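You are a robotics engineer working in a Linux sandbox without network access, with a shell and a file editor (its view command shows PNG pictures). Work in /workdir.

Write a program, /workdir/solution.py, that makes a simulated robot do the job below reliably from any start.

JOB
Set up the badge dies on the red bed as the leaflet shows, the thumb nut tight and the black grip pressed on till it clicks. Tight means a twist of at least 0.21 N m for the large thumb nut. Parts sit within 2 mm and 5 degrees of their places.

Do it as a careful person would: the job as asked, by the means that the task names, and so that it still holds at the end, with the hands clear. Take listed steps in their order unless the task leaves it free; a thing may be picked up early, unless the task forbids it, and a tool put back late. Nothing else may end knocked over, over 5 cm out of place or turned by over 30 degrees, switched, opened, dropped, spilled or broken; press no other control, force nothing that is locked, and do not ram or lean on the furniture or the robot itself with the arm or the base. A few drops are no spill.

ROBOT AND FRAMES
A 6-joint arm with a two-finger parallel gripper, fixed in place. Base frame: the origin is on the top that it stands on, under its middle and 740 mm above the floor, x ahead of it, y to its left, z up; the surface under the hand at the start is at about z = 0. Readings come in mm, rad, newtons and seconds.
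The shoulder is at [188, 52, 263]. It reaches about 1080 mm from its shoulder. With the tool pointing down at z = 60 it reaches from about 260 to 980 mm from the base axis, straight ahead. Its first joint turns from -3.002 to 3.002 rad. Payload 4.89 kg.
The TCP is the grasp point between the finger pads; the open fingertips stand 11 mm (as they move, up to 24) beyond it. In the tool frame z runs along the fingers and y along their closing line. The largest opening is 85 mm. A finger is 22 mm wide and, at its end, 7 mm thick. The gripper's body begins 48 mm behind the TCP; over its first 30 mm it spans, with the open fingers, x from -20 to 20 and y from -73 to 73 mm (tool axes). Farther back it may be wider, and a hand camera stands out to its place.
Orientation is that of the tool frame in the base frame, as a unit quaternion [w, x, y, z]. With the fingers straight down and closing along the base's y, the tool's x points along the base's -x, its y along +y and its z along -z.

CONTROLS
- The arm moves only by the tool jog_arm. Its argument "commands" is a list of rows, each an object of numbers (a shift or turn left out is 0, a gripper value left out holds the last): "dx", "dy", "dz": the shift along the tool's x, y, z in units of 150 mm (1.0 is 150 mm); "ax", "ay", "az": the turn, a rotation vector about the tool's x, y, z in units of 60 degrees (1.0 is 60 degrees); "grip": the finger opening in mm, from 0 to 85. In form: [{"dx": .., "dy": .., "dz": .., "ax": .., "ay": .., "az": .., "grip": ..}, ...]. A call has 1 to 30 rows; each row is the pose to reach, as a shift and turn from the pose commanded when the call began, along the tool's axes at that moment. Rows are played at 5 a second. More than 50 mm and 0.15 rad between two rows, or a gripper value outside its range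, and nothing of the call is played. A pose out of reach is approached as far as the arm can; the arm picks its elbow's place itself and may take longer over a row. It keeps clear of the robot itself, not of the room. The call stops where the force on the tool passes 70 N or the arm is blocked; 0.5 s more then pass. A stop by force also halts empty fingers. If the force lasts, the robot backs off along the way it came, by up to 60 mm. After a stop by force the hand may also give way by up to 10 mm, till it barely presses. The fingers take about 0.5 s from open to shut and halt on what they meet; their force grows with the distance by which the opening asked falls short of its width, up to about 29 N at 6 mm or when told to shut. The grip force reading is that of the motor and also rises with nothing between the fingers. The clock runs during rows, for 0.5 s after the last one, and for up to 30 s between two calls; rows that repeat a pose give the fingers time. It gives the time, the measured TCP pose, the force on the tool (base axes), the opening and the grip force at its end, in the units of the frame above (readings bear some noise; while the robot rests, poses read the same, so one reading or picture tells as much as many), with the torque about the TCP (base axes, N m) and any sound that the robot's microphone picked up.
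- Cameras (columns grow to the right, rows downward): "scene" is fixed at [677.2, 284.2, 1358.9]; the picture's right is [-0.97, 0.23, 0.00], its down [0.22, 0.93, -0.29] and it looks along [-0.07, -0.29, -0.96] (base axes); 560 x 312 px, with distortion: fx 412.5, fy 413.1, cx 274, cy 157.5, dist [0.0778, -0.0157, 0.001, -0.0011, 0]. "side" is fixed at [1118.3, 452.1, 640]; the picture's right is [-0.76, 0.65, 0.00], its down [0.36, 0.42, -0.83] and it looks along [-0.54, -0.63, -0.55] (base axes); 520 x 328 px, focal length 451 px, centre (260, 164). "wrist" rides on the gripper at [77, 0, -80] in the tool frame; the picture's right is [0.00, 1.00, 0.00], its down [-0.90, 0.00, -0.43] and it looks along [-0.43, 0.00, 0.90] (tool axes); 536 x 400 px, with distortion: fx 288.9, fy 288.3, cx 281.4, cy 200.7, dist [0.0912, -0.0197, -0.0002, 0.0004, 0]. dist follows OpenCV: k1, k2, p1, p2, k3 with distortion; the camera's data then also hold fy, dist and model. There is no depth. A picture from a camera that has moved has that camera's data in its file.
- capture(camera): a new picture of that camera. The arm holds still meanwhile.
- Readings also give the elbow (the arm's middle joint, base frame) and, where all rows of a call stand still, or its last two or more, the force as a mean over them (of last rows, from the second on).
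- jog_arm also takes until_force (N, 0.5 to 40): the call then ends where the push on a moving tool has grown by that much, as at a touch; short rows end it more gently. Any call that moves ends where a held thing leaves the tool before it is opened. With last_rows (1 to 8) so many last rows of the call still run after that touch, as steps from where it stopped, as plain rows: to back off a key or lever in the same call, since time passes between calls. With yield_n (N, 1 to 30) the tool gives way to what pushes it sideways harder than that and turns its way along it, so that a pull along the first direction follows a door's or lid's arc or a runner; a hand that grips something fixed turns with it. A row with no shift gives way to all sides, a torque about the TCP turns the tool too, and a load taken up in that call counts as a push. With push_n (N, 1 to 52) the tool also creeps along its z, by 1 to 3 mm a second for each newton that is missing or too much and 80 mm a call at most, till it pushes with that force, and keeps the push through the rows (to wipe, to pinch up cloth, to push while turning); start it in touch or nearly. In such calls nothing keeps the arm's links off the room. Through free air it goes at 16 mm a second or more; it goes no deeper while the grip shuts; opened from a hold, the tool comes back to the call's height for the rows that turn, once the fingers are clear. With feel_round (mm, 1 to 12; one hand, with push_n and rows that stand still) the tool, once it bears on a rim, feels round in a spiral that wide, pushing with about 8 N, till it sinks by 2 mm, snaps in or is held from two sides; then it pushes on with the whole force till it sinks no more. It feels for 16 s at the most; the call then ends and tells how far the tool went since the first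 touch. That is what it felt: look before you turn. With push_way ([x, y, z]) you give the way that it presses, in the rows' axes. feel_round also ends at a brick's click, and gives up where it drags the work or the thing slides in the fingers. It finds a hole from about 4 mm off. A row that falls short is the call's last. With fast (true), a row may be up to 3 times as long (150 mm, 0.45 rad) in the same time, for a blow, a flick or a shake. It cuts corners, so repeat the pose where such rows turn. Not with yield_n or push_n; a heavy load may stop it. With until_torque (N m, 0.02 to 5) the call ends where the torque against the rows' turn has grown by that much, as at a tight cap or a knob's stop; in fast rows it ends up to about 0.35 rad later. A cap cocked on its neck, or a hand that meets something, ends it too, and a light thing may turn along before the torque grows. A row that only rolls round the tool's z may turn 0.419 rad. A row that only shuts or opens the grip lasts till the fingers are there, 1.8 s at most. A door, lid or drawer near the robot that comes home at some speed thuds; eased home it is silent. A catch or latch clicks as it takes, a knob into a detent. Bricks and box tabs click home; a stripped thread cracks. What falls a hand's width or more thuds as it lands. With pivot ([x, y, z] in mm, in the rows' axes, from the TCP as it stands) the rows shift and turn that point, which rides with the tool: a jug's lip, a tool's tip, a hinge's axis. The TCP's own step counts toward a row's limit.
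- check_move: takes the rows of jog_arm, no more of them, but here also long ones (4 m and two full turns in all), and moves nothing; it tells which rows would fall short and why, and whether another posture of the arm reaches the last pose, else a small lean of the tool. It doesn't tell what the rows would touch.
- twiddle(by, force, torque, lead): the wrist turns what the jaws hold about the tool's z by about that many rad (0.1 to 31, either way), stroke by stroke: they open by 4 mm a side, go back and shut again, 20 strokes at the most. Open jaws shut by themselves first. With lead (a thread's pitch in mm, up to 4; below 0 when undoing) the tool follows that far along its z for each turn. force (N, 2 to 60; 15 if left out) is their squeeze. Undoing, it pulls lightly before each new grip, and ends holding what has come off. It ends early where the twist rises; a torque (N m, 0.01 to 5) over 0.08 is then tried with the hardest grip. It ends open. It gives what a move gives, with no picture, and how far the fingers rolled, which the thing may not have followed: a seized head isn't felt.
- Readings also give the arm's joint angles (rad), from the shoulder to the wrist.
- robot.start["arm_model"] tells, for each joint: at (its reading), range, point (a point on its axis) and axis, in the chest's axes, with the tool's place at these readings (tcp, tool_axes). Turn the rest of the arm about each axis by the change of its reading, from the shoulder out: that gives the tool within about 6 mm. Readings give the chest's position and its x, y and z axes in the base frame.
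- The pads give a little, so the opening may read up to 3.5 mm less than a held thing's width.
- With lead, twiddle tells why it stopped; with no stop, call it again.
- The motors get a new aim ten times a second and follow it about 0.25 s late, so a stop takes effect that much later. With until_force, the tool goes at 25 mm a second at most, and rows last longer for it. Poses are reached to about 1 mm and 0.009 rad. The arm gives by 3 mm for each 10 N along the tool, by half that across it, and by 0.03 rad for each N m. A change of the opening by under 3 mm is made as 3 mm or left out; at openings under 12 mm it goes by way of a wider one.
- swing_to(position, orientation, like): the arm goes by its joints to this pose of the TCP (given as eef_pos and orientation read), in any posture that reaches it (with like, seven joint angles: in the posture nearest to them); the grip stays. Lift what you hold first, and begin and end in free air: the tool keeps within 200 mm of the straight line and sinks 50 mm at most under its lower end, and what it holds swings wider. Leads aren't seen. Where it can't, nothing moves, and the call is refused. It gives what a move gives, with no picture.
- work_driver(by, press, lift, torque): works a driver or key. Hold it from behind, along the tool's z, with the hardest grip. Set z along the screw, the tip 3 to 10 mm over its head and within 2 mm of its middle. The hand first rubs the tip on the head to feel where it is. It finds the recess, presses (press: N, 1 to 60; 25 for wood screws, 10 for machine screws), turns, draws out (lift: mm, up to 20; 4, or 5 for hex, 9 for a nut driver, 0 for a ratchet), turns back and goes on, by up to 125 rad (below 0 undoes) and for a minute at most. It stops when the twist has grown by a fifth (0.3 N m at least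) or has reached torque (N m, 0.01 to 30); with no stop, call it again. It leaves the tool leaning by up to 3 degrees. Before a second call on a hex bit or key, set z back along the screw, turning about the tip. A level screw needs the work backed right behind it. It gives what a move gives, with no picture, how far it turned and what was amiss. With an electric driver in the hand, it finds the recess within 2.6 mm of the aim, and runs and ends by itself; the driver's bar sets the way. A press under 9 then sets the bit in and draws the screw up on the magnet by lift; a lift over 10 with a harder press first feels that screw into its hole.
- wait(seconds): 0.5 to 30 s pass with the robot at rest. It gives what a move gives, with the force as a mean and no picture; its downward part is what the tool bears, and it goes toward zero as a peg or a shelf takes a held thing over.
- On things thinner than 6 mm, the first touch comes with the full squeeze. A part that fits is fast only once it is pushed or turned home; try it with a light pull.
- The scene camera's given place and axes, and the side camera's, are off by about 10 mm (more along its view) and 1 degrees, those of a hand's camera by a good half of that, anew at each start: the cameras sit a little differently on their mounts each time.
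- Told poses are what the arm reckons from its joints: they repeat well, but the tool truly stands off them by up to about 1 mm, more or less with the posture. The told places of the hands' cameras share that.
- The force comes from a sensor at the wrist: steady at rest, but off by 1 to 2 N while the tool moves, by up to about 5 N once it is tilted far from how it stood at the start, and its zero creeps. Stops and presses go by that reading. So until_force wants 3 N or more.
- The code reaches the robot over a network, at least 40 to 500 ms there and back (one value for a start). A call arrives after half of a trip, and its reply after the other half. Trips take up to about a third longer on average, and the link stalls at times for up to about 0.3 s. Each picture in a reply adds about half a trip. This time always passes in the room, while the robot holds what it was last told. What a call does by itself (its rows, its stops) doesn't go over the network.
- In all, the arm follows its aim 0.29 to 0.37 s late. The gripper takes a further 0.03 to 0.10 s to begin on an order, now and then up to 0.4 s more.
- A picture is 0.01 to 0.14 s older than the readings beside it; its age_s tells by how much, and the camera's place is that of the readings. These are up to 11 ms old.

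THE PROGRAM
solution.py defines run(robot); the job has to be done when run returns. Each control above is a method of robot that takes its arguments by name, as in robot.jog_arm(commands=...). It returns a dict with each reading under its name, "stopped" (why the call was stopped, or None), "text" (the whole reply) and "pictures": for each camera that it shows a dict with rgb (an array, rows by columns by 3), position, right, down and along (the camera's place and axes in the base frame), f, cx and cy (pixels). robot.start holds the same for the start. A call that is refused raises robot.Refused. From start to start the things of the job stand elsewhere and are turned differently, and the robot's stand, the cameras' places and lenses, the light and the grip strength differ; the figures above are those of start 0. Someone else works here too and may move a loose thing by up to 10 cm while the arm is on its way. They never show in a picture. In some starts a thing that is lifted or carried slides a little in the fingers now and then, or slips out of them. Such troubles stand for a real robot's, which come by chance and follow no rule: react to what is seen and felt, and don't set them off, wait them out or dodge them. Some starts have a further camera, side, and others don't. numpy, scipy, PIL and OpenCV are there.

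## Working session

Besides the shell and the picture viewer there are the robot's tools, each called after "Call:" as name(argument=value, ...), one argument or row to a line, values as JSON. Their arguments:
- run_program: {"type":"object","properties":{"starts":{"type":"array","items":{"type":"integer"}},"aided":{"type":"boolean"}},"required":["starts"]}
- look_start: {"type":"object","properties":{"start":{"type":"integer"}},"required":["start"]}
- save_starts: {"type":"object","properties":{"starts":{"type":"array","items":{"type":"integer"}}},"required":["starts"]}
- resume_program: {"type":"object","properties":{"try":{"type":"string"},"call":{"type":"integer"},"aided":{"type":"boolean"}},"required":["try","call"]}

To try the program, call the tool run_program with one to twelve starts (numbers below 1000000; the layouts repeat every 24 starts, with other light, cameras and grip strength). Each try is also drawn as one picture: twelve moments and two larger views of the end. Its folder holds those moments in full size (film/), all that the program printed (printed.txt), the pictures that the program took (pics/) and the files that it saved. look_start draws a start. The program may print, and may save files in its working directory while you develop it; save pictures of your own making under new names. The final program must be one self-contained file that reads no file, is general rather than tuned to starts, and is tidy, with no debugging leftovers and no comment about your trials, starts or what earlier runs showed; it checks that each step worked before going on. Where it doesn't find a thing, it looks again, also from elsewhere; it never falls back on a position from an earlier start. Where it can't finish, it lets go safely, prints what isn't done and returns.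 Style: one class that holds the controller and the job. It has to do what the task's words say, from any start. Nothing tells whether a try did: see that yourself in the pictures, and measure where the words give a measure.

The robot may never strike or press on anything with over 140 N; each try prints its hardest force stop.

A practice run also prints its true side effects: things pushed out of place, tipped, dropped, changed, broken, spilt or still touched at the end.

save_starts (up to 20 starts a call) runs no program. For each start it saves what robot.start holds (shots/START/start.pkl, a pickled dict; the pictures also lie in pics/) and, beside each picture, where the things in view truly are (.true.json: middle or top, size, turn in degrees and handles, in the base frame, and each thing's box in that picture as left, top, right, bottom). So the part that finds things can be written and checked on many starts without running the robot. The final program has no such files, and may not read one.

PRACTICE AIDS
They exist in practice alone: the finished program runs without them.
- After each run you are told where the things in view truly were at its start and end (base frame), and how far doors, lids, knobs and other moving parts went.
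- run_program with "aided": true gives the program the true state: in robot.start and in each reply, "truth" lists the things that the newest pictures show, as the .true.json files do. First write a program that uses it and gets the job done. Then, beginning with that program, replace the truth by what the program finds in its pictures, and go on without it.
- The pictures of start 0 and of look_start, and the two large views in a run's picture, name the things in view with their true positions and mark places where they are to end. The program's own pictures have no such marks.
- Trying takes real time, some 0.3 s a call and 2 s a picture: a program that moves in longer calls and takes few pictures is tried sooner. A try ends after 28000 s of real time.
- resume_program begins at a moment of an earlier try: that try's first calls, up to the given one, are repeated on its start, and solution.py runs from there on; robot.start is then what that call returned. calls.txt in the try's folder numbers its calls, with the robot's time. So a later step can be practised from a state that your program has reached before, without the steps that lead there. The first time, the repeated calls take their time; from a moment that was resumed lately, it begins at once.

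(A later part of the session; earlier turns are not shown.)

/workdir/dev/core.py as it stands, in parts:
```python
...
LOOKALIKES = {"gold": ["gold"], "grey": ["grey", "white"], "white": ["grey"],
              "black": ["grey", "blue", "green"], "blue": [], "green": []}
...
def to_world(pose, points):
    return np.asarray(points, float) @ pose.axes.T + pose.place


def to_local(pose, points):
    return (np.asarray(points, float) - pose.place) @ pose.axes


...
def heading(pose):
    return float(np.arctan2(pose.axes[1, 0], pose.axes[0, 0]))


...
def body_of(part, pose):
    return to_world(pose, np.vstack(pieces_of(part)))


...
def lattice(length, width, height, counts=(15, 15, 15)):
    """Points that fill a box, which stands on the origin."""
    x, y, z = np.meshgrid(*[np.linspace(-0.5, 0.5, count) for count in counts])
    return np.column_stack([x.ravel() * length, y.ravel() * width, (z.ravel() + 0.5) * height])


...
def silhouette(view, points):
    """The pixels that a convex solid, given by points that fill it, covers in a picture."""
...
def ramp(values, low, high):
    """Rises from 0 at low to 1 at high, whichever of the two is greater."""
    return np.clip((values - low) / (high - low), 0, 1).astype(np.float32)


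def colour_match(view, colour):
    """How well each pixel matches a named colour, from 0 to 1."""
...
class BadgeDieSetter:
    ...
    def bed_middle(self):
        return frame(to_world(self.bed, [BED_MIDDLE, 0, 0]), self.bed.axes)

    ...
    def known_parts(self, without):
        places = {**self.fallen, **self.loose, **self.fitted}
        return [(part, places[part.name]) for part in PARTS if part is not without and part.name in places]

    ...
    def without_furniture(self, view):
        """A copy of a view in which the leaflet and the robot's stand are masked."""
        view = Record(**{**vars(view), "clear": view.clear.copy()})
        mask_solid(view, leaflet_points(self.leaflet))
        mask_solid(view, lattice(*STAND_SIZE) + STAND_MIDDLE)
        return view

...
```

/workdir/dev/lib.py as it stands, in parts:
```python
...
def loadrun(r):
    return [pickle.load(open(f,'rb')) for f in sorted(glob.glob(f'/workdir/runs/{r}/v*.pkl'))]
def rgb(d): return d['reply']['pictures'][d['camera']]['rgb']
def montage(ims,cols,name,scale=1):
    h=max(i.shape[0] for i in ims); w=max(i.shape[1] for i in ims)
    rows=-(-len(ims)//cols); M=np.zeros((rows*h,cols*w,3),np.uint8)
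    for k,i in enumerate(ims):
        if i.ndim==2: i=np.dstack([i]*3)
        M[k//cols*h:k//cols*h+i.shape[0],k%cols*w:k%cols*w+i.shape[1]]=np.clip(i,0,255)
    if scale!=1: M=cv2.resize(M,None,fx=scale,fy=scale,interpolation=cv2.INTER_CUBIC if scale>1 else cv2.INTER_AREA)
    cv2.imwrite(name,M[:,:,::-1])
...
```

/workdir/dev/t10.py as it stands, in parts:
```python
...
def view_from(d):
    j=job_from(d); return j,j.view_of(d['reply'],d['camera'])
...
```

```bash
cd /workdir/dev; head -c 29000 p5_job.py
```

```text
    # Finding the loose parts

    def without_furniture(self, view):
        """A copy of a view in which the leaflet and the robot's stand are masked."""
        view = Record(**{**vars(view), "clear": view.clear.copy()})
        mask_solid(view, leaflet_points(self.leaflet))
        mask_solid(view, lattice(*STAND_SIZE) + STAND_MIDDLE)
        return view

    def in_work_area(self, grid):
        """Which points of a grid lie about the bed, within reach and clear of the leaflet."""
        paper = distance_to_leaflet(self.leaflet, grid.reshape(-1, 3)).reshape(grid.shape[:2])
        return ((abs(to_local(self.bed_middle(), grid)[..., :2]) < WORK_AREA).all(2) & (paper > 0)
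                & (np.linalg.norm((grid - self.shoulder)[..., :2], axis=2) < REACH))

    def take_stock(self, views):
        """Notes where the views show loose parts that stand upright; returns those parts."""
        wanted = [part for part in PARTS if part.name not in {**self.fitted, **self.fallen}]
        bed, assembly = self.bed_block(), self.assembly()
        candidates = []
        for view in map(self.without_furniture, views):
            mask_solid(view, to_world(assembly.pose, lattice(*2 * assembly.half, assembly.top)))
            grid = ground_in_view(view)
            allowed = (distance_across(bed, grid) > 0) & self.in_work_area(grid)
            for part in wanted:
                candidates += (plate_candidates([view], grid, allowed) if part is PLATE
                               else round_candidates(view, part, grid, allowed))
        seen = [(score, part, pose) for score, part, pose in without_overlaps(candidates, 0.4)
                if distance_across(bed, body_of(part, pose)).min() > -3]
        self.loose.update({part.name: pose for _, part, pose in seen})
        log('   stock', [(p.name, round(s, 2)) for s, p, _ in seen])  #D
        return [part for _, part, _ in seen]

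    def sweep(self, first):
        """Yields pictures from high up: of a first spot, then of ever more of the table."""
        near = [self.high_over(first, turn, 300) for turn in (0, 2)]
        return self.tour(near + [self.high_over(to_world(self.bed_middle(), [along, across, 0]), turn)
                                 for across, turn in ((0, 1.0), (170, -1.0), (-170, -1.0))
                                 for along in (0, -330, 330)])

    def search(self, part):
        """Looks for an upright part that isn't where it was; tells whether it was found."""
        last = self.loose.pop(part.name, self.bed)
        if any(part in self.take_stock([view]) for view in self.sweep(last.place)):
            return True
        self.fallen[part.name] = last
        return False

    def could_rest(self, part, pose):
        """Whether there is something under a pose for the part to lie on."""
        body = body_of(part, pose)
        tops = [obstacle.top for obstacle in self.obstacles(part)
                if distance_across(obstacle, body).min() < 5]
        return -4 < body[:, 2].min() < max(tops, default=0) + 4

    def find_fallen(self, part):
        """The pose of a part that may lie any way round, on the table or on the bed."""
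        others, tried = self.known_parts(part), []
        for view in map(self.without_furniture, self.sweep(self.fallen[part.name].place)):
            grid = grid_around(view.target, 270, 3)
            allowed = self.in_work_area(grid)
            for place in tried[1:]:
                allowed &= np.linalg.norm(grid - level(place), axis=2) > 30
            score, middle = spot_fallen([view], [evidence_of(view, part, others)], part, grid, allowed)
            log('   fallen spot', round(score, 2), middle.place.round(), truth(part))  #D
            if score < 0.2:
                continue
            tried.append(middle.place)
            spot, height = level(middle.place, 20), 290 if part is PLATE else 200
            home = self.toward_base(spot) + len(tried)
            stations = [(spot, height, slant, self.all_yaws(home + turn))
                        for turn, slant in ((-2.1, 0.5), (0, 0.5), (2.1, 0.5), (1.0, 0.1))]
            views = [view] + list(map(self.without_furniture, self.tour(stations)))
            evidence = [evidence_of(view, part, others) for view in views]
            grid = grid_around(level(spot), 180, 3)
            score, middle = spot_fallen(views, evidence, part, grid, np.linalg.norm(grid - level(spot), axis=2) < 45)
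            if score > 0.15:
                score, pose = fit_fallen(views, evidence, part, middle)
                log('   fallen fit', round(score, 2), middle_of(part, pose).round(1), round(np.degrees(lean_of(pose))), truth(part))  #D
                pose, share = fit_any_way_round(views, part, pose)
                if share > 0.5 and self.could_rest(part, pose):
                    self.take_stock(views)
                    return pose
        raise RuntimeError(f"the {part.name} was not found")

    # Picking up and setting down

    def pose_cost(self, pose, gap, obstacles):
        """How little a pose low over the table is liked, for what the hand and arm come near."""
        clear = self.clearance(pose, gap, obstacles)
        room = min(self.room(shifted(pose, UP * rise), gap) for rise in (0, 70))
        return (max(0, 12 - clear) / 4 + 8 * max(0, 3 - clear) + max(0, 30 - room) / 10
                + 2 * max(0, 10 - room) + 3 * max(0, abs(self.posture(pose).roll) - 2.4))

    def grasp_at(self, part, pose, yaw, tilt):
        """The tool pose that has an upright part between the ends of the pads."""
        tip = fingertip(part.width)
        pinch = level(pose.place, part.hang - tip + 5 * np.cos(tilt) + 11 * abs(np.sin(tilt)))
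        return self.facing(pinch - (tip - 5) * tool_pose(UP, yaw, tilt).axes[:, 2], yaw, tilt)

    def plan_grasp(self, part, pose, liked, tilts=(0, -0.15, 0.15, -0.3, 0.3, -0.45, 0.45, -0.6, 0.6)):
        """The best grasp of an upright part, straight down if it can be: (cost, pose, opening)."""
        obstacles, options = self.obstacles(part), []
        yaws = (heading(pose) + np.array([0, np.pi]) if part is PLATE
                else liked + np.radians(np.arange(0, 360, 15)))
        for tilt in tilts:
            for yaw in yaws:
                grasp = self.grasp_at(part, pose, yaw, tilt)
                cost = 6 * (tilt != 0) + 10 * abs(tilt) + 0.4 * abs(wrapped(yaw - liked))
                options += [(cost + extra + self.pose_cost(grasp, part.width + spare, obstacles),
                             grasp, part.width + spare) for spare, extra in ((15, 0), (8, 1))]
            if min(option[0] for option in options) < 6:
                break
        return min(options, key=lambda option: option[0])

    def look_from_above(self, part, place, yaw, attempt=0):
        """A picture of a part from above, from another side and more aslant at each attempt."""
        height, slant = (215, 0.38) if part is PLATE else (165, 0.05 + 0.15 * (part is GRIP))
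        return self.look_at(place, place[2] + height, max(slant, 0.3 * (attempt > 0)),
                            self.all_yaws(yaw + 0.7 * (-1) ** attempt * attempt))

    def hover_over(self, part):
        """Brings the open hand over a loose part: its pose and grasp, or None if it isn't upright."""
        for attempt in range(5):
            if part.name not in self.loose and not self.search(part):
                return None
            rough = self.loose[part.name]
            _, grasp, _ = self.plan_grasp(part, rough, self.work_yaw)
            above = self.look_from_above(part, rough.place, grasp.yaw, attempt)
            if part not in self.take_stock([above]):
                if not self.search(part):
                    return None
                continue
            pose = self.loose[part.name]
            if apart(pose.place, rough.place) > 30:
                continue
            cost, grasp, opening = self.plan_grasp(part, pose, grasp.yaw)
            log('   grasp', round(cost, 1), 'tilt', grasp.tilt, 'opening', opening)  #D
            if cost > 20 and self.make_room(part, pose):
                continue
            if cost > 60:
                raise RuntimeError(f"the {part.name} cannot be reached safely")
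            self.travel(shifted(grasp, UP * HOVER), grip=opening)
            close = self.look()
            if part is not PLATE:
                pose = frame(pose.place, turned(grasp.yaw))
            _, share = fit_part([close], part, best_shift(close, part, pose, level_shifts(3))[1], SLIDE)
            pose, both = fit_part([above, close], part, pose, SLIDE_AND_RISE)
            log('   hover share', round(share, 2), round(both, 2), pose.place.round(1), truth(part))  #D
            _, inverted = fit_part([above, close], part, turned_over(part, frame(level(pose.place), pose.axes)), SLIDE)
            if part in (NUT, FLAT_DIE, CUPPED_DIE) and inverted > max(both - 0.18, 0.5):
                log('   INVERTED', round(inverted, 2))  #D
                break
            if min(share, both) > 0.5:
                self.loose[part.name] = frame(level(pose.place), pose.axes)
                yaw = grasp.yaw + wrapped(2 * (heading(pose) - grasp.yaw)) / 2
                return pose, self.grasp_at(part, pose, yaw, grasp.tilt)
        self.fallen[part.name] = self.loose.pop(part.name, self.bed)
        return None

    def make_room(self, part, pose):
        """Gets a part clear of what crowds it; tells whether there was such a thing."""
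        body = body_of(part, pose)
        if part is PLATE and distance_across(self.bed_block(), body).min() < 15:
            self.draw_plate_clear(pose)
            return True
        gaps = [(distance_across(footprint(other, place), body).min(), other)
                for other, place in self.known_parts(part)
                if other.name in self.loose and other.name not in self.moved_aside]
        gap, other = min(gaps, key=lambda option: option[0], default=(np.inf, None))
        if gap > 25:
            return False
        log('   MAKE ROOM', other.name, round(gap))  #D
        self.moved_aside |= {part.name, other.name}
        if self.pick_up(other):
            self.set_down()
        return True

    def draw_plate_clear(self, pose):
        """Takes the plate by its middle peg and draws it away from the bed."""
        peg = to_world(pose, [PLATE_PEGS[1], 0, PLATE_TOP + 2 + fingertip(10)])
        grasps = [self.facing(peg, yaw, np.arctan2(pose.axes[:, 2] @ turned(yaw)[:, 0], pose.axes[2, 2]))
                  for yaw in heading(pose) + np.array([0.5, -0.5]) * np.pi]
        grasp = max(grasps, key=lambda grasp: self.room(grasp, 26))
        along = np.clip(to_local(self.bed_middle(), pose.place)[0], -70, 70)
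        away = unit(level(pose.place - to_world(self.bed_middle(), [along, 0, 0])))
        log('   DRAW CLEAR', round(grasp.tilt, 2), away.round(2))  #D
        self.travel(shifted(grasp, UP * HOVER), grip=26)
        if self.close_on(grasp, yielding=True):
            self.move(shifted(self.pose, 35 * away), step=5, until_force=20)
            log('   drawn', self.gap, self.reply['stopped'])  #D
            self.let_go(ASSEMBLY_TOP)

    def close_on(self, grasp, yielding=False):
        """Lowers the open hand from above a grasp and shuts it; False if it met something first."""
        self.move(level_with(grasp, self.pose))
        if self.move(grasp, step=8, until_force=12):
            log('   MET', (self.tool.place - grasp.place).round(1), self.reply['contact_force'])  #D
            self.move(shifted(self.pose, UP * HOVER))
            return False
        self.settle(grasp)
        self.squeeze(yielding)
        return True

    def pick_up(self, part):
        """Takes an upright part and notes how it sits in the fingers; tells whether that worked."""
        found = self.hover_over(part)
        opening = self.gap
        if found is None or not self.close_on(found[1]):
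            return False
        pose, view = found[0], self.look()
        centred = pose.place - to_local(self.tool, pose.place)[1] * self.tool.axes[:, 1]
        pose, share = fit_part([view], part, frame(centred, pose.axes), SLIDE)
        log('   gripped', self.gap, round(share, 2), to_local(self.tool, pose.place).round(2))  #D
        if abs(self.gap - part.width) < 2.5 and share > 0.4:
            self.held = Record(part=part, seat=relative(self.tool, frame(level(pose.place), pose.axes)),
                               seen=relative(self.tool, pose))
            del self.loose[part.name]
            return True
        if self.gap > 5:
            self.fallen[part.name] = self.loose.pop(part.name)
        self.set_grip(opening)
        self.move(shifted(self.pose, UP * HOVER))
        return False

    def pose_for(self, place, yaw):
        """The tool pose that stands the held part on a place, as upright as the hand allows."""
        axes = turned(yaw) @ self.held.seat.axes.T
        pose = tool_pose(np.zeros(3), np.arctan2(axes[0, 1], -axes[1, 1]),
                         np.clip(np.arctan2(-axes[2, 0], -axes[2, 2]), *TILT_LIMITS))
        foot = absolute(pose, self.held.seat)
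        lowest = body_of(self.held.part, foot)[:, 2].min()
        return self.facing(place - level(foot.place, lowest), pose.yaw, pose.tilt)

    def let_go(self, height):
        """Opens the fingers and lifts them clear of a height."""
        self.set_grip(min(self.gap + 14, 85))
        self.held = None
        rise = height + self.depth_under(self.pose, self.gap) - self.pose.place[2]
        self.move(shifted(self.pose, UP * max(rise, 5)), step=15)

    def free_spots(self, part):
        """Yields clear places on the table, the handiest first."""
        grid = grid_around(self.bed_middle().place, 450, 15)
        bare = cv2.blur(seen_from_above(self.overview, "wood", grid)[0], (7, 7)).ravel()
        spots = grid.reshape(-1, 3)
        line = np.linspace(-90, 90, 7) if part is PLATE else [0]
        shape = [spots + along * self.bed.axes[:, 0] for along in line]
        clear = np.min([distance_across(obstacle, points) for points in shape
                        for obstacle in self.obstacles(part)], axis=0) - part.radius
        paper = np.min([distance_to_leaflet(self.leaflet, points) for points in shape], axis=0)
        reach = np.linalg.norm((spots - self.shoulder)[:, :2], axis=1)
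        cost = (np.linalg.norm(spots - level(self.target(part).place), axis=1)
                + np.linalg.norm(spots - level(self.pose.place), axis=1)
                + 20 * np.maximum(0, 50 - clear) + 10 * np.maximum(0, 110 - paper)
                + 10 * np.maximum(0, abs(reach - 600) - 200) + 2000 * np.maximum(0, 0.8 - bare))
        for _ in range(12):
            spot = spots[cost.argmin()]
            yield spot
            cost[np.linalg.norm(spots - spot, axis=1) < 40] = np.inf

    def set_down(self):
        """Stands the held part on a free spot, from which it can be taken straight down."""
        part, options = self.held.part, []
        obstacles = self.obstacles(part)
        for spot in self.free_spots(part):
            again, _, _ = self.plan_grasp(part, frame(spot, self.bed.axes), self.work_yaw, [0])
            for yaw in self.work_yaw + np.radians(np.arange(0, 360, 180 if part is PLATE else 30)):
                pose = self.pose_for(spot, yaw)
                options.append((again + self.pose_cost(pose, self.gap + 14, obstacles)
                                + 0.3 * abs(pose.yaw - self.pose.yaw), pose, frame(spot, turned(yaw))))
            if min(option[0] for option in options) < 2:
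                break
        cost, pose, stand = min(options, key=lambda option: option[0])
        self.travel(shifted(pose, UP * CARRY_HEIGHT))
        self.move(shifted(pose, -UP * 12), step=4, until_force=6)
        log('   set down', round(cost, 1), stand.place.round(), round(pose.tilt, 2), round(self.tool.place[2] - pose.place[2], 1))  #D
        if self.held.seen is None:
            self.fallen[part.name] = stand
        else:
            self.loose[part.name] = stand
        self.let_go(CARRY_HEIGHT + 20)

    def plan_rescue(self, part, pose):
        """The best grasp of a leaning part, across its lean: (cost, pose, opening, part's pose)."""
        obstacles, options = self.obstacles(part), []
        lean, middle = lean_of(pose), middle_of(part, pose)
        if part is PLATE:
            sides = [(heading(pose) + turn, 0.0, 0.0) for turn in (0, np.pi)]
        elif 0.2 < lean < 2.85:
            azimuth = np.arctan2(pose.axes[1, 2], pose.axes[0, 2])
            sides = [(azimuth + turn + skew, lean if turn else -lean, 8 * abs(skew))
                     for turn in (0, np.pi) for skew in (0, -0.2, 0.2, -0.4, 0.4)]
        else:
            sides = [(yaw, 0.0 if lean < 1 else 3.0, 0.0) for yaw in self.all_yaws(self.work_yaw)]
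        for yaw, needed, extra in sides:
            held = pose if part is PLATE else frame(np.zeros(3), turned(yaw) @ rotation([0, -needed, 0]))
            held = frame(held.place + middle - middle_of(part, held), held.axes)
            for tilt in np.arange(TILT_LIMITS[0], TILT_LIMITS[1] + 0.01, 0.125):
                left = abs(tilt + needed - np.clip(tilt + needed, *TILT_LIMITS))
                for depth, spare in ((9, 14), (6, 14), (6, 8), (3, 8)):
                    opening = 2 * part.radius + spare
                    tip = fingertip(2 * part.radius)
                    tool = tool_pose(middle, yaw, tilt)
                    place = middle - (tip - depth) * tool.axes[:, 2]
                    lift = max(0, 2 - (middle[2] - depth * np.cos(tilt) - 11 * abs(np.sin(tilt))))
                    grasp = self.facing(place + UP * lift, yaw, tilt)
                    cost = (extra + abs(tilt) + 20 * max(0, left - 0.15) + (9 - depth) / 2 + (14 - spare) / 6
                            + lift / 2 + self.pose_cost(grasp, opening, obstacles))
                    options.append((cost - 20 * max(0, abs(needed) - 1.65), grasp, opening, held))
        return min(options, key=lambda option: option[0])

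    def rescue(self, part):
        """Finds a fallen part, and turns it toward upright on a free spot if it doesn't stand."""
        self.set_grip(85)
        pose = self.find_fallen(part)
        middle = middle_of(part, pose)
        self.fallen[part.name] = frame(level(middle), turned(heading(pose)))
        log('   found', middle.round(1), round(np.degrees(lean_of(pose))), truth(part))  #D
        if lean_of(pose) < (0.05 if part is PLATE else 0.2) and abs(pose.place[2]) < 4:
            self.loose[part.name] = self.fallen.pop(part.name)
            return
        if part is PLATE and lean_of(pose) > 1.2:
            raise RuntimeError("the plate has fallen over")
        cost, grasp, opening, held = self.plan_rescue(part, pose)
        log('   rescue', round(cost, 1), round(grasp.tilt, 2), opening, grasp.place.round())  #D
        if cost > 20 and self.make_room(part, pose):
            return
        if cost > 80:
            raise RuntimeError(f"the {part.name} fell where the fingers cannot take it")
        top = max(body_of(part, pose)[:, 2].max(), CARRY_HEIGHT) + 8
        self.travel(level_with(grasp, frame(UP * (top + self.depth_under(grasp, opening)))), grip=opening)
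        if not self.close_on(grasp, yielding=True):
            return
        log('   rescue grip', self.gap, (self.tool.place - grasp.place).round(1))  #D
        self.held = Record(part=part, seat=relative(grasp, held), seen=None)
        if self.gap < 6 or self.move(shifted(self.pose, UP * 25), step=5, until_force=20):
            log('   empty or stuck', self.gap, self.reply['contact_force'])  #D
            self.let_go(top)
        else:
            self.set_down()

    # Fitting

    def target(self, part):
        """Where a part's foot is to sit."""
        if part in (PLATE, COLLAR, NUT):
            place = to_world(self.bed, [part.station - NUT.station, 0, 0])
        else:
            place = to_world(self.fitted[PLATE.name], [part.station, 0, 0])
        return frame(level(place, part.seat), self.bed.axes if part is PLATE else turned(self.work_yaw))

    def carry_near(self, part):
        """Carries the held part low over the table to beside its station."""
        target = self.target(part)
        home = self.pose_for(level(target.place, CARRY_HEIGHT), heading(target))
        start, end = to_local(self.bed, self.pose.place), to_local(self.bed, home.place)
        side = np.copysign(part.radius + 60, start[1])
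        corner = to_world(self.bed, [np.clip(start[0], -160, 185), side, 0])
        self.travel(tool_pose(to_world(self.bed, [end[0], side, end[2]]), home.yaw, home.tilt),
                    liked=[corner] if abs(start[1]) < abs(side) else [])

    def check_hold(self):
        """Whether the held part still sits in the fingers as it did when it was taken."""
        part, view = self.held.part, self.look()
        before = absolute(self.tool, self.held.seen)
        pose, share = fit_part([view], part, best_shift(view, part, before, level_shifts(14))[1], SLIDE)
        log('   hold', self.gap, round(apart(pose.place, before.place), 1), round(share, 2), truth(part), true_offset(part, absolute(self.tool, self.held.seat)))  #D
        return share > 0.35 and apart(pose.place, before.place) < 2

    def above_seat(self, part):
        """How far the held part's foot is over its seat."""
        return to_world(self.tool, self.held.seat.place)[2] - part.seat

    def lower(self, part):
        """Lowers the held part onto its place; tells whether it got there."""
        self.carry_near(part)
        if not self.check_hold():
            return False
        target = self.target(part)
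        home = self.pose_for(target.place, heading(target))
        over = shifted(home, UP * (part.entry + 7 - part.seat))
        self.move(level_with(between(self.pose, over, 0.25), over), step=16)
        self.move(over, step=16)
        self.settle(over)
        self.clicked = False
        self.move(shifted(home, -UP * 5), step=4, until_force=8)
        log('   touch', round(self.above_seat(part), 1), self.reply['contact_force'], (self.tool.place - home.place).round(1))  #D
        if part is NUT:
            return abs(self.above_seat(part) - (part.entry - part.seat)) < 4
        if self.above_seat(part) > 2.5:
            self.push(10, feel_round=4)
        return abs(self.above_seat(part)) <= 2.5

    def tighten(self):
        """Runs the nut down the stud; tells whether the twist rose to the torque."""
        for _ in range(4):
            reply = self.note(self.robot.twiddle(by=31, force=15, torque=NUT_TORQUE, lead=NUT_PITCH))
            self.adopt_measured_pose()
            log('   twiddle', reply['stopped'], round(self.above_seat(NUT), 1))  #D
            if reply["stopped"]:
                return "twist" in reply["stopped"]
        return False

    def take_off_nut(self, grasp):
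        """Undoes a nut that hasn't gone down right, and puts it aside."""
        self.travel(shifted(grasp, UP * HOVER), grip=NUT.width + 15)
        if self.close_on(grasp):
            for _ in range(3):
                reply = self.note(self.robot.twiddle(by=-31, force=15, torque=2 * NUT_TORQUE, lead=-NUT_PITCH))
                self.adopt_measured_pose()
                log('   undo', reply['stopped'], self.gap, self.tool.place)  #D
                if self.gap < NUT.width + 2.5:
                    self.held = Record(part=NUT, seen=None, seat=relative(self.tool, frame(self.tool.place - UP * NUT.hang)))
                    self.set_down()
                    return
        raise RuntimeError("the thumb nut is stuck on the stud, but not tight")

    def press_home(self):
        """Presses the grip till it clicks: as it is held, then harder with the shut fingers on it."""
        for force in (20, 32):
            if not self.clicked:
                self.push(force)
        self.let_go(ASSEMBLY_TOP + 8)
        if not self.clicked:
            self.set_grip(0)
            top = self.target(GRIP).place + UP * (GRIP.height + fingertip(0))
            self.settle(level_with(tool_pose(top, self.pose.yaw), self.pose))
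            self.move(tool_pose(top - 4 * UP, self.pose.yaw), step=3, until_force=8)
            for force in (42, 52):
                if not self.clicked:
                    self.push(force)
            self.move(shifted(self.pose, UP * 15))
        return self.clicked

    def inspect(self, part):
        """Measures a part on the bed, from more places if need be; its pose if it is in its place."""
        target = self.target(part)
        self.travel(self.facing(level(target.place, ASSEMBLY_TOP + 26), self.work_yaw), grip=85)
        views = [self.look()]
        for attempt in range(3):
            views.append(self.look_from_above(part, target.place, self.work_yaw, attempt))
            pose, share = fit_part(views, part, target, SLIDE_AND_RISE if part is GRIP else ANY_WAY)
            miss = relative(target, pose)
            log('   inspect', part.name, round(share, 2), miss.place.round(2), np.degrees(rotation_vector(miss.axes)).round(1), truth(part))  #D
            if share > 0.42 and np.hypot(*miss.place[:2]) < 2 and abs(miss.place[2]) < 2.5 and lean_of(miss) < 0.07:
                return frame(level(pose.place, part.seat), turned(heading(pose)))
        return None

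    def put_in_place(self, part):
        """Fits the held part; tells whether it is home and fast."""
        if abs(self.pose.tilt) > 0.05 or not self.lower(part):
            self.set_down()
            return False
        fast = self.press_home() if part is GRIP else part is not NUT or self.tighten()
        grasp = self.pose
        if self.held:
            self.let_go(ASSEMBLY_TOP + 15)
        pose = self.inspect(part)
        if fast and pose is not None:
            self.fitted[part.name] = pose
            return True
        if part is NUT and (fast or pose is not None):
            self.take_off_nut(grasp)
        elif part is GRIP and fast:
            raise RuntimeError("the black grip has clicked, but isn't seen in its place")
        else:
            self.fallen[part.name] = self.target(part)
        return False

    def recover(self):
        """Gets the hand clear after a move was cut short, and notes a part that has slipped out."""
        if self.held and self.gap < 6:
            self.fallen[self.held.part.name] = frame(level(self.tool.place))
            self.held = None
        self.move(shifted(self.pose, UP * 30))
        if self.held:
            self.set_down()

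    def fit(self, part):
        log(part.name)  #D
        troubled, self.moved_aside = False, set()
        for _ in range(14):
            try:
                if troubled:
                    troubled = False
                    self.recover()
                if part.name in self.fallen:
                    self.rescue(part)
                elif self.pick_up(part) and self.put_in_place(part):
                    return
            except InterruptedError as stop:
                log('   INTERRUPTED', stop)  #D
                troubled = True
        raise RuntimeError(f"the {part.name} could not be fitted")

    def give_up(self, reason):
        """Stands a held part down, takes the hand clear and tells what is left undone."""
        for step in (self.recover, lambda: self.set_grip(85)):
            try:
                step()
            except (InterruptedError, self.robot.Refused):
                continue
        left = [part.name for part in PARTS if part.name not in self.fitted]
        print(f"Stopped: {reason}. Not done: {', '.join(left)}.")

    def run(self):
        try:
            self.get_bearings()
            for part in PARTS:
                self.fit(part)
                if part is NUT:
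                    self.fitted[PLATE.name] = self.inspect(PLATE) or self.fitted[PLATE.name]
            self.travel(shifted(self.pose, UP * 40))
            log('DONE')  #D
        except (RuntimeError, InterruptedError, self.robot.Refused) as reason:
            log('FAILED', reason)  #D
            self.give_up(reason)


def run(robot):
    BadgeDieSetter(robot).run()
```

```bash
cd /workdir/dev; tail -c +29001 p5_job.py; cat dbg.py drop.py build.sh show.sh
```

```text
import pickle, time as _time, builtins
_log=open('log.txt','w')
TN={'plate':'die plate','nylon collar':'nylon collar','thumb nut':'large thumb nut','flat die':'flat die','cupped die':'cupped die','blue ring':'blue die ring','green ring':'green die ring','black grip':'plate grip'}
def log(*a): builtins.print(*a,file=_log,flush=True)
np.set_printoptions(suppress=True,legacy='1.25') if int(np.__version__[0])>=2 else np.set_printoptions(suppress=True)
SPY=None
def truth(part):
    t=SPY.truth.get(TN[part.name])
    return '' if not t else 'T'+str([int(c) for c in t['centre']])+f" y{t['yaw']:.0f} t{t['tilt']}"
def true_offset(part,pose):
    t=SPY.truth.get(TN[part.name])
    return '' if not t else 'off'+str((to_local(pose,t['centre'])-UP*part.height/2).round(1))
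class Spy:
    def __init__(s, robot, save=True):
        s.r=robot; s.start=robot.start; s.Refused=robot.Refused; s.n=0; s.calls=0; s.truth={}; s.job=None; s.save=save; s.tag=''
        s.take(robot.start)
    def take(s,o):
        for t in o.get('truth') or []: s.truth[t['name']]=t
    def __getattr__(s,k):
        f=getattr(s.r,k)
        def g(**kw):
            o=f(**kw); s.calls+=1
            if k=='capture':
                s.take(o); s.n+=1
                if s.save:
                    import inspect
                    st=inspect.stack()[1:9]; chain=[f.function for f in st]
                    part=next((f.frame.f_locals['part'].name for f in st if 'part' in f.frame.f_locals),'')
                    j=s.job; state={a:b for a,b in vars(j).items() if a not in('robot','overview','reply')}
                    pickle.dump(dict(reply=o,camera=kw['camera'],chain=chain,tag=part,call=s.calls,**state),open(f'v{s.calls:03d}.pkl','wb'))
            elif k!='check_move':
                heard=[l for l in o['text'].split('\n') if l.startswith('heard')]
                if heard or (o.get('stopped') and 'until_force' not in kw and k!='twiddle') or 'left the' in (o.get('stopped') or ''): log(f'   [{s.calls}] {k}',heard,(o.get('stopped') or '').split(';')[0],o['eef_pos'],o['finger_gap'])
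            return o
        return g
JOB=BadgeDieSetter
def run(robot):
    global SPY
    SPY=Spy(robot); j=JOB(SPY); SPY.job=j
    try: j.run()
    except RuntimeError as e: log('FAILED',e); print('FAILED',e)
    finally: log('calls',SPY.calls,'pictures',SPY.n,'cpu',round(_time.process_time()),'time',j.reply['time'])
class Dropper(BadgeDieSetter):
    def put_in_place(s, part):
        if not hasattr(s,'rng'): s.rng=np.random.default_rng(int(abs(s.bed.place[0]*100))); s.dropped=set()
        if part.name in s.dropped or abs(s.pose.tilt)>0.05: return super().put_in_place(part)
        s.dropped.add(part.name); t=s.target(part)
        home=s.pose_for(t.place,heading(t)); side=np.sign(to_local(s.bed,s.pose.place)[1])
        off=s.rng.uniform(50,72) if part is PLATE else s.rng.uniform(5,60)
        s.carry_near(part); over=shifted(home,UP*((36 if part is PLATE else part.entry+7)-part.seat)+side*off*s.bed.axes[:,1])
        s.move(level_with(s.pose,over)); s.move(over,step=16)
        log('   DROP',round(off))
        s.set_grip(s.gap+14); s.fallen[part.name]=frame(level(s.tool.place)); s.held=None
        raise InterruptedError('dropped')
JOB=Dropper
#!/bin/bash
cd /workdir/dev
cat p1_head.py p2_geom.py p3_view.py p4_motion.py p5_job.py > all.py
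grep -v '#D$' all.py > core.py
if [ "$1" = final ]; then cp core.py ../solution.py; else cat all.py dbg.py $1 > ../solution.py; fi
python3 -c "import ast;ast.parse(open('/workdir/solution.py').read())"
#!/bin/bash
# show.sh run-prefix : compact logs
for d in /workdir/runs/$1*; do echo "== $d"; grep -v -E "$2" $d/log.txt | cut -c1-190 | sed 's/the commanded pose is now the measured one//; s/the twist at the wrist rose to the torque asked for/tight/'; done
```

```bash
cd /workdir/dev; cat ../runs/030_start80/log.txt | cut -c1-220; echo; grep -n -A14 '^thumb nut' ../runs/030_start85/log.txt | cut -c1-220; tail -12 ../runs/030_start85/log.txt | cut -c1-200; echo; grep -A40 '^flat die' ../runs/030_start72/log.txt | cut -c1-260
```

```text
   stock [('plate', 1.8), ('green ring', 0.93), ('flat die', 0.92), ('blue ring', 0.92), ('nylon collar', 0.9), ('cupped die', 0.89), ('black grip', 0.85), ('thumb nut', 0.65)]
plate
   stock [('plate', 1.88), ('thumb nut', 0.92)]
   grasp 0.0 tilt 0 opening 61.1
   hover share 0.89 1.0 [439.  -81.2   0.8] T[439, -81, 12] y-160 t0
   gripped 46.1 1.02 [ 0.22  0.01 24.43]
   DROP 60
   INTERRUPTED dropped
   fallen spot 0.86 [ 507. -101.   10.] T[500, -102, 12] y-172 t0
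   fallen fit 0.88 [ 501.3 -101.6    6.5] 1 T[500, -102, 12] y-172 t0
   ways [(0, 0.76), (180, 0.76), (180, 0.88), (0, 1.0)]
   stock [('black grip', 0.98), ('nylon collar', 0.96), ('blue ring', 0.82), ('cupped die', 0.81), ('thumb nut', 0.8), ('flat die', 0.71)]
   found [ 500.8 -102.1    6.5] 0 T[500, -102, 12] y-172 t0
   stock [('plate', 1.82), ('thumb nut', 0.91), ('cupped die', 0.74)]
   grasp 12.7 tilt 0 opening 54.1
   hover share 0.92 0.98 [ 500.6 -102.1    0.6] T[500, -102, 12] y-172 t0
   MET [0.3 0.7 5.1] [-0.8, 0.2, 1.6]
   stock [('plate', 1.89), ('thumb nut', 0.89), ('black grip', 0.43)]
   grasp 12.3 tilt 0 opening 54.1
   hover share 0.85 1.0 [ 500.5 -102.     0.8] T[500, -102, 12] y-172 t0
   MET [ 0.3 -0.6  4.7] [-0.4, 0.1, 1.2]
   stock [('plate', 1.9), ('thumb nut', 0.94)]
   grasp 12.5 tilt 0 opening 54.1
   hover share 0.95 0.99 [ 500.4 -102.     0.7] T[500, -102, 12] y-172 t0
   MET [ 0.4 -1.   4.9] [-0.4, 0.4, 1.5]
   stock [('plate', 1.89), ('thumb nut', 0.92)]
   grasp 12.1 tilt 0 opening 54.1
   hover share 0.84 1.0 [ 500.6 -102.1    0.9] T[500, -102, 12] y-172 t0
   MET [-0.4 -0.1  4.6] [-0.6, 0.1, 0.7]
   stock [('plate', 1.89), ('thumb nut', 0.9)]
   grasp 12.3 tilt 0 opening 54.1
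   hover share 0.98 1.0 [ 500.6 -102.2    0.6] T[500, -102, 12] y-172 t0
   MET [-0.4 -0.4  4.9] [-0.3, 0.5, 1.3]
   stock [('plate', 1.88), ('thumb nut', 0.89)]
   grasp 11.1 tilt 0 opening 54.1
   hover share 0.93 0.99 [ 500.6 -102.1    0.7] T[500, -102, 12] y-172 t0
   MET [-0.2 -0.8  5.1] [-0.4, 0.3, 1.3]
   stock [('plate', 1.84), ('thumb nut', 0.87)]
   grasp 12.3 tilt 0 opening 54.1
   hover share 0.84 0.97 [ 500.7 -102.1    0.9] T[500, -102, 12] y-172 t0
   MET [-0.  -0.4  5. ] [-0.4, 0.5, 1.5]
   stock [('plate', 1.82), ('thumb nut', 0.91)]
   grasp 12.5 tilt 0 opening 54.1
   hover share 0.86 0.98 [ 500.5 -101.9    0.7] T[500, -102, 12] y-172 t0
   MET [ 0.  -0.5  5.3] [-0.6, 0.2, 1.5]
   stock [('plate', 1.82), ('thumb nut', 0.92), ('black grip', 0.41)]
   grasp 12.1 tilt 0 opening 54.1
   hover share 0.83 0.99 [ 500.6 -101.9    0.9] T[500, -102, 12] y-172 t0
   MET [-0.6 -0.9  5.1] [-0.5, -0.2, 0.3]
   stock [('plate', 1.89), ('thumb nut', 0.93)]
   grasp 12.3 tilt 0 opening 54.1
   hover share 0.85 1.0 [ 500.2 -102.1    0.9] T[500, -102, 12] y-172 t0
   MET [ 0.3 -0.7  5.1] [-0.4, 0.1, 1.3]
   stock [('plate', 1.9), ('thumb nut', 0.87)]
   grasp 13.0 tilt 0 opening 54.1
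   hover share 0.92 1.0 [ 500.5 -102.1    0.8] T[500, -102, 12] y-172 t0
   MET [ 0.4 -0.8  5.3] [-0.6, 0.9, 1.7]
   stock [('plate', 1.89), ('thumb nut', 0.93)]
   grasp 12.5 tilt 0 opening 54.1
   hover share 0.85 1.0 [ 500.4 -102.2    0.8] T[500, -102, 12] y-172 t0
   MET [ 0.2 -0.2  5.3] [-1.0, 0.7, 2.6]
FAILED the plate could not be fitted
calls 133 pictures 41 cpu 29 time 252.2

45:thumb nut
46-   stock [('thumb nut', 0.97), ('cupped die', 0.75)]
47-   grasp 0.0 tilt 0 opening 44.4
48-   hover share 1.0 0.99 [765.6  -6.3   0.8] T[766, -6, 8] y172 t0
49-   gripped 28.8 1.04 [-0.57  0.22 25.9 ]
50-   DROP 33
51-   INTERRUPTED dropped
52-   [152] jog_arm ['heard: thud, thud']  [589.1, -94.1, 108.8] 85.3
53-   fallen spot 0.01 [ 592. -130.   34.] T[1430, -457, -732] y-30 t0
54-   fallen spot 0.06 [ 556. -176.   22.] T[1430, -457, -732] y-30 t0
55-   fallen spot 0.04 [432. -23.  46.] T[1430, -457, -732] y-30 t0
56-   fallen spot 0.04 [ 654. -168.   58.] T[1430, -457, -732] y-30 t0
57-   fallen spot 0.05 [425. -16.  10.] T[1430, -457, -732] y-30 t0
58-   fallen spot 0.0 [ 333. -567.   10.] T[1430, -457, -732] y-30 t0
59-   fallen spot 0.0 [ 960. -388.   22.] T[1430, -457, -732] y-30 t0
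   fallen spot 0.06 [ 556. -176.   22.] T[1430, -457, -732] y-30 t0
   fallen spot 0.04 [432. -23.  46.] T[1430, -457, -732] y-30 t0
   fallen spot 0.04 [ 654. -168.   58.] T[1430, -457, -732] y-30 t0
   fallen spot 0.05 [425. -16.  10.] T[1430, -457, -732] y-30 t0
   fallen spot 0.0 [ 333. -567.   10.] T[1430, -457, -732] y-30 t0
   fallen spot 0.0 [ 960. -388.   22.] T[1430, -457, -732] y-30 t0
   fallen spot 0.0 [   5. -608.   10.] T[1430, -457, -732] y-30 t0
   fallen spot 0.05 [405.  11.  34.] T[1430, -457, -732] y-30 t0
   fallen spot 0.0 [1050.  126.   58.] T[1430, -457, -732] y-30 t0
   fallen spot 0.05 [431.  39.  34.] T[1430, -457, -732] y-30 t0
FAILED the thumb nut was not found
calls 180 pictures 57 cpu 29 time 373.9

flat die
   stock [('flat die', 0.94)]
   grasp 0.0 tilt 0 opening 49.6
   hover share 0.98 0.88 [ 337.2 -215.5    0.8] T[337, -214, 13] y134 t0
   gripped 34.4 0.99 [-0.12 -0.49 30.23]
   DROP 8
   INTERRUPTED dropped
   fallen spot 0.21 [ 732. -100.   46.] T[644, -168, 48] y137 t19
   fallen spot 0.17 [ 735. -106.   46.] T[644, -168, 48] y137 t19
   fallen spot 0.28 [ 731. -100.   46.] T[644, -168, 48] y137 t19
   fallen spot 0.24 [ 764. -106.   58.] T[644, -168, 48] y137 t19
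   fallen spot 0.16 [   8. -396.   58.] T[644, -168, 48] y137 t19
   fallen spot 0.06 [ 333. -414.   22.] T[644, -168, 48] y137 t19
   fallen spot 0.0 [ 828. -540.   58.] T[644, -168, 48] y137 t19
   fallen spot 0.56 [   6. -494.   58.] T[644, -168, 48] y137 t19
   fallen fit 0.36 [  -0.6 -501.1   82. ] 120 T[644, -168, 48] y137 t19
   ways [(132, 0.28), (78, 0.38), (106, 0.33), (101, 0.33), (102, 0.5), (103, 0.32), (119, 0.36), (123, 0.47), (123, 0.44), (110, 0.29), (96, 0.52), (96, 0.45), (138, 0.29)]
   fallen spot 0.65 [718. 193.  58.] T[644, -168, 48] y137 t19
   fallen spot 0.65 [1042.  187.   58.] T[644, -168, 48] y137 t19
   fallen spot 0.32 [391. 215.  10.] T[644, -168, 48] y137 t19
FAILED the flat die was not found
calls 335 pictures 113 cpu 52 time 834.2
```

```bash
cd /workdir/dev; ls ../runs/030_start80 | head -60; ls ../runs/030_start80/film; cat lib.py | head -50; cat t10.py | head -40
```

```text
calls.txt
film
film.png
log.txt
pics
printed.txt
solution.py
v003.pkl
v006.pkl
v009.pkl
v011.pkl
v013.pkl
v015.pkl
v017.pkl
v019.pkl
v021.pkl
v023.pkl
v025.pkl
v029.pkl
v037.pkl
v039.pkl
v041.pkl
v044.pkl
v047.pkl
v049.pkl
v051.pkl
v056.pkl
v058.pkl
v063.pkl
v065.pkl
v070.pkl
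v072.pkl
v077.pkl
v079.pkl
v084.pkl
v086.pkl
v091.pkl
v093.pkl
v098.pkl
v100.pkl
v105.pkl
v107.pkl
v112.pkl
v114.pkl
v119.pkl
v121.pkl
v126.pkl
v128.pkl
00_0s.png
01_20s.png
02_40s.png
03_56s.png
04_74s.png
05_93s.png
06_118s.png
07_141s.png
08_167s.png
09_189s.png
10_222s.png
11_252s.png
import pickle,glob,sys,subprocess
import numpy as np, cv2
RUNS=['011_start13']+[f'012_start{n}' for n in (25,29,30,31,33,41,43)]
def loadrun(r):
    return [pickle.load(open(f,'rb')) for f in sorted(glob.glob(f'/workdir/runs/{r}/v*.pkl'))]
def rgb(d): return d['reply']['pictures'][d['camera']]['rgb']
def montage(ims,cols,name,scale=1):
    h=max(i.shape[0] for i in ims); w=max(i.shape[1] for i in ims)
    rows=-(-len(ims)//cols); M=np.zeros((rows*h,cols*w,3),np.uint8)
    for k,i in enumerate(ims):
        if i.ndim==2: i=np.dstack([i]*3)
        M[k//cols*h:k//cols*h+i.shape[0],k%cols*w:k%cols*w+i.shape[1]]=np.clip(i,0,255)
    if scale!=1: M=cv2.resize(M,None,fx=scale,fy=scale,interpolation=cv2.INTER_CUBIC if scale>1 else cv2.INTER_AREA)
    cv2.imwrite(name,M[:,:,::-1])
def views(r, C):
    D=loadrun(r); mount=D[-1]['mount']; out=[]
    for d in D:
        if d['camera']=='wrist':
            v=C.make_view(d['reply']['pictures']['wrist'],mount); v.tool=d['tool']; C.mask_hand(v,d['tool'],d['gap'])
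        else: v=C.make_view(d['reply']['pictures'][d['camera']])
        v.d=d; v.truth={t['name']:t for t in d['reply'].get('truth') or []}; out.append(v)
    return out
TN={'plate':'die plate','nylon collar':'nylon collar','thumb nut':'large thumb nut','flat die':'flat die','cupped die':'cupped die','blue ring':'blue die ring','green ring':'green die ring','black grip':'plate grip'}
from lib import *
import core as C
np.set_printoptions(precision=2,suppress=True,linewidth=170)
class R: pass
def job_from(d,D=None):
    j=C.BadgeDieSetter.__new__(C.BadgeDieSetter); j.__dict__.update({k:v for k,v in d.items() if k not in('camera','chain','tag','call')}); 
    if j.held: j.held.part=[p for p in C.PARTS if p.name==j.held.part.name][0]
    return j
def view_from(d):
    j=job_from(d); return j,j.view_of(d['reply'],d['camera'])
if __name__=='__main__':
    D=loadrun('018_start13'); G=[d for d in D if d['tag']=='black grip']
    ims=[]
    for d in [G[0],G[1],G[2]]+G[-19:-16]:
        j,v=view_from(d); v=j.without_furniture(v); print(d['call'],d['chain'][:6],d['tool'].place, round(d['pose'].tilt,2))
        ims.append(v.rgb*(0.5+0.5*v.clear[...,None])*1.3)
    montage(ims,3,'a.png',0.85)
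```

```bash
cd /workdir/dev; cat > t29.py <<'E'
from t10 import *
D=loadrun('030_start80')
ims=[rgb(d) for d in D if d['call'] in (49,51)]
d=[d for d in D if d['call']==51][0]; j,v=view_from(d)
print(j.bed.place, np.degrees(C.heading(j.bed)))
p=j.loose['plate']; print(C.to_local(j.bed_middle(),C.to_world(p,C.lattice(212,46,0,(2,2,1)))))
print(C.to_local(j.bed_middle(),p.place))
for k,q in j.loose.items(): print(k,C.to_local(p,q.place))
D=loadrun('030_start72'); G=[d for d in D if d['tag']=='flat die']
ims+= [rgb(G[3]),rgb(G[4])]
montage(ims,2,'a.png',1)
E
python3 t29.py
```

```text
[ 522.34 -179.64    0.  ] -173.0651941936783
[[-105.41 -105.51    0.  ]
 [ 106.51  -99.51    0.  ]
 [-106.71  -59.53    0.  ]
 [ 105.2   -53.53    0.  ]]
[ -0.1  -79.52   0.  ]
green ring [143.32 153.23   0.  ]
flat die [215.85  62.49   0.  ]
blue ring [-289.91  -41.74    0.  ]
nylon collar [-119.94  163.28    0.  ]
cupped die [-177.1   103.72    0.  ]
black grip [ 51.91 183.99   0.  ]
thumb nut [-37.75 158.81   0.  ]
plate [0. 0. 0.]
```

View /workdir/dev/a.png

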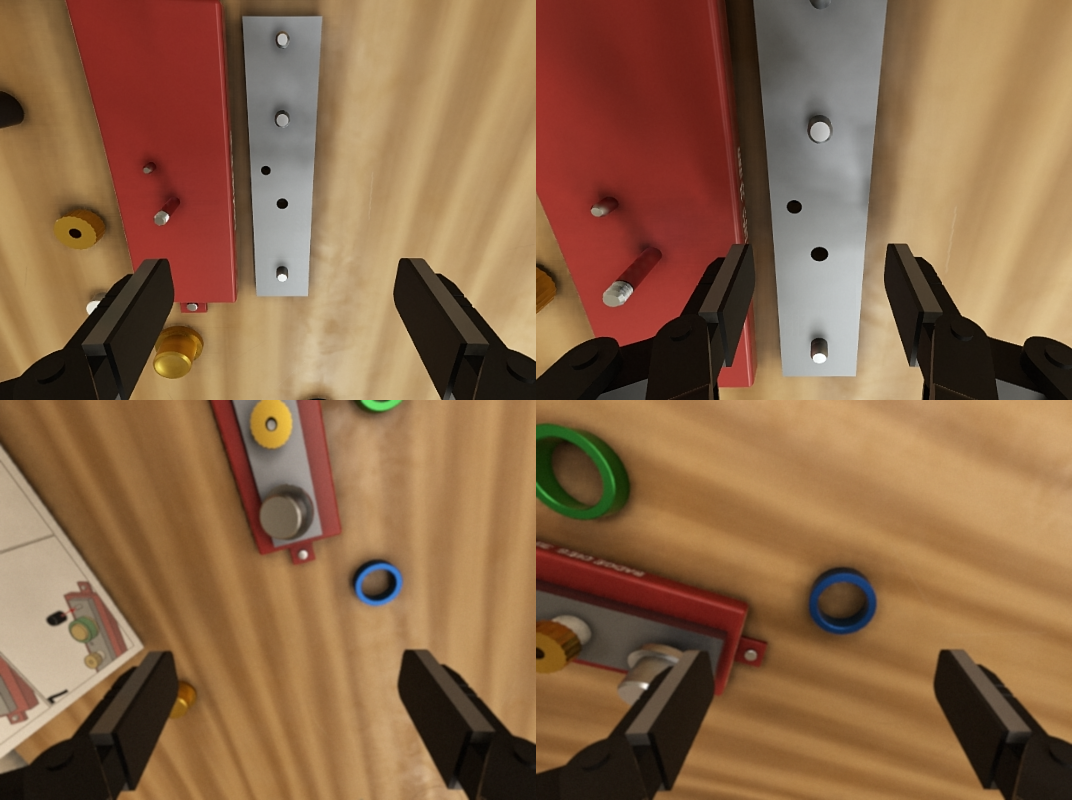

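```bash
cd /workdir/dev; cat ed.py; cat > t30.py <<'E'
from t10 import *
def ev(view,part,others):
    match = C.colour_match(view, part.colour)
    for other, pose in others:
        covered = cv2.dilate(C.silhouette(view, C.body_of(other, pose)), np.ones((5, 5))) > 0
        covered &= view.clear > 0
        if other is C.PLATE and covered.any():
            _, blue, light = (view.tones[covered] - np.median(view.tones[covered], axis=0)).T
            red=view.tones[covered][:,0]
            match[covered] = C.ramp(abs(light)+2*abs(blue), 0.15, 0.3)*C.ramp(red,0.05,-0.05)*C.ramp(view.tones[covered][:,1],0.0,0.15)
        elif other.colour in C.LOOKALIKES[part.colour]:
            match[covered] = 0
    backdrop = np.maximum(C.colour_match(view, "wood"), C.colour_match(view, "red"))
    return np.float32((match - (1 - match) * (0.3 + 0.7 * backdrop)) * view.clear)
D=loadrun('030_start72'); G=[d for d in D if d['tag']=='flat die']
ims=[]
for d in G[3:9]:
    j,v=view_from(d); v=j.without_furniture(v)
    e=ev(v,C.FLAT_DIE,j.known_parts(C.FLAT_DIE))
    ims+=[v.rgb,128+127*e]
montage(ims,4,'a.png',0.75)
E
python3 t30.py
```

```text
def sub(f,a,b):
    s=open(f).read(); assert s.count(a)==1,(f,a,s.count(a)); open(f,'w').write(s.replace(a,b))
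def cut(f,a,b,new):
    s=open(f).read(); assert s.count(a)==1,(f,a,s.count(a)); i=s.index(a); j=s.index(b,i); open(f,'w').write(s[:i]+new+s[j:])
```

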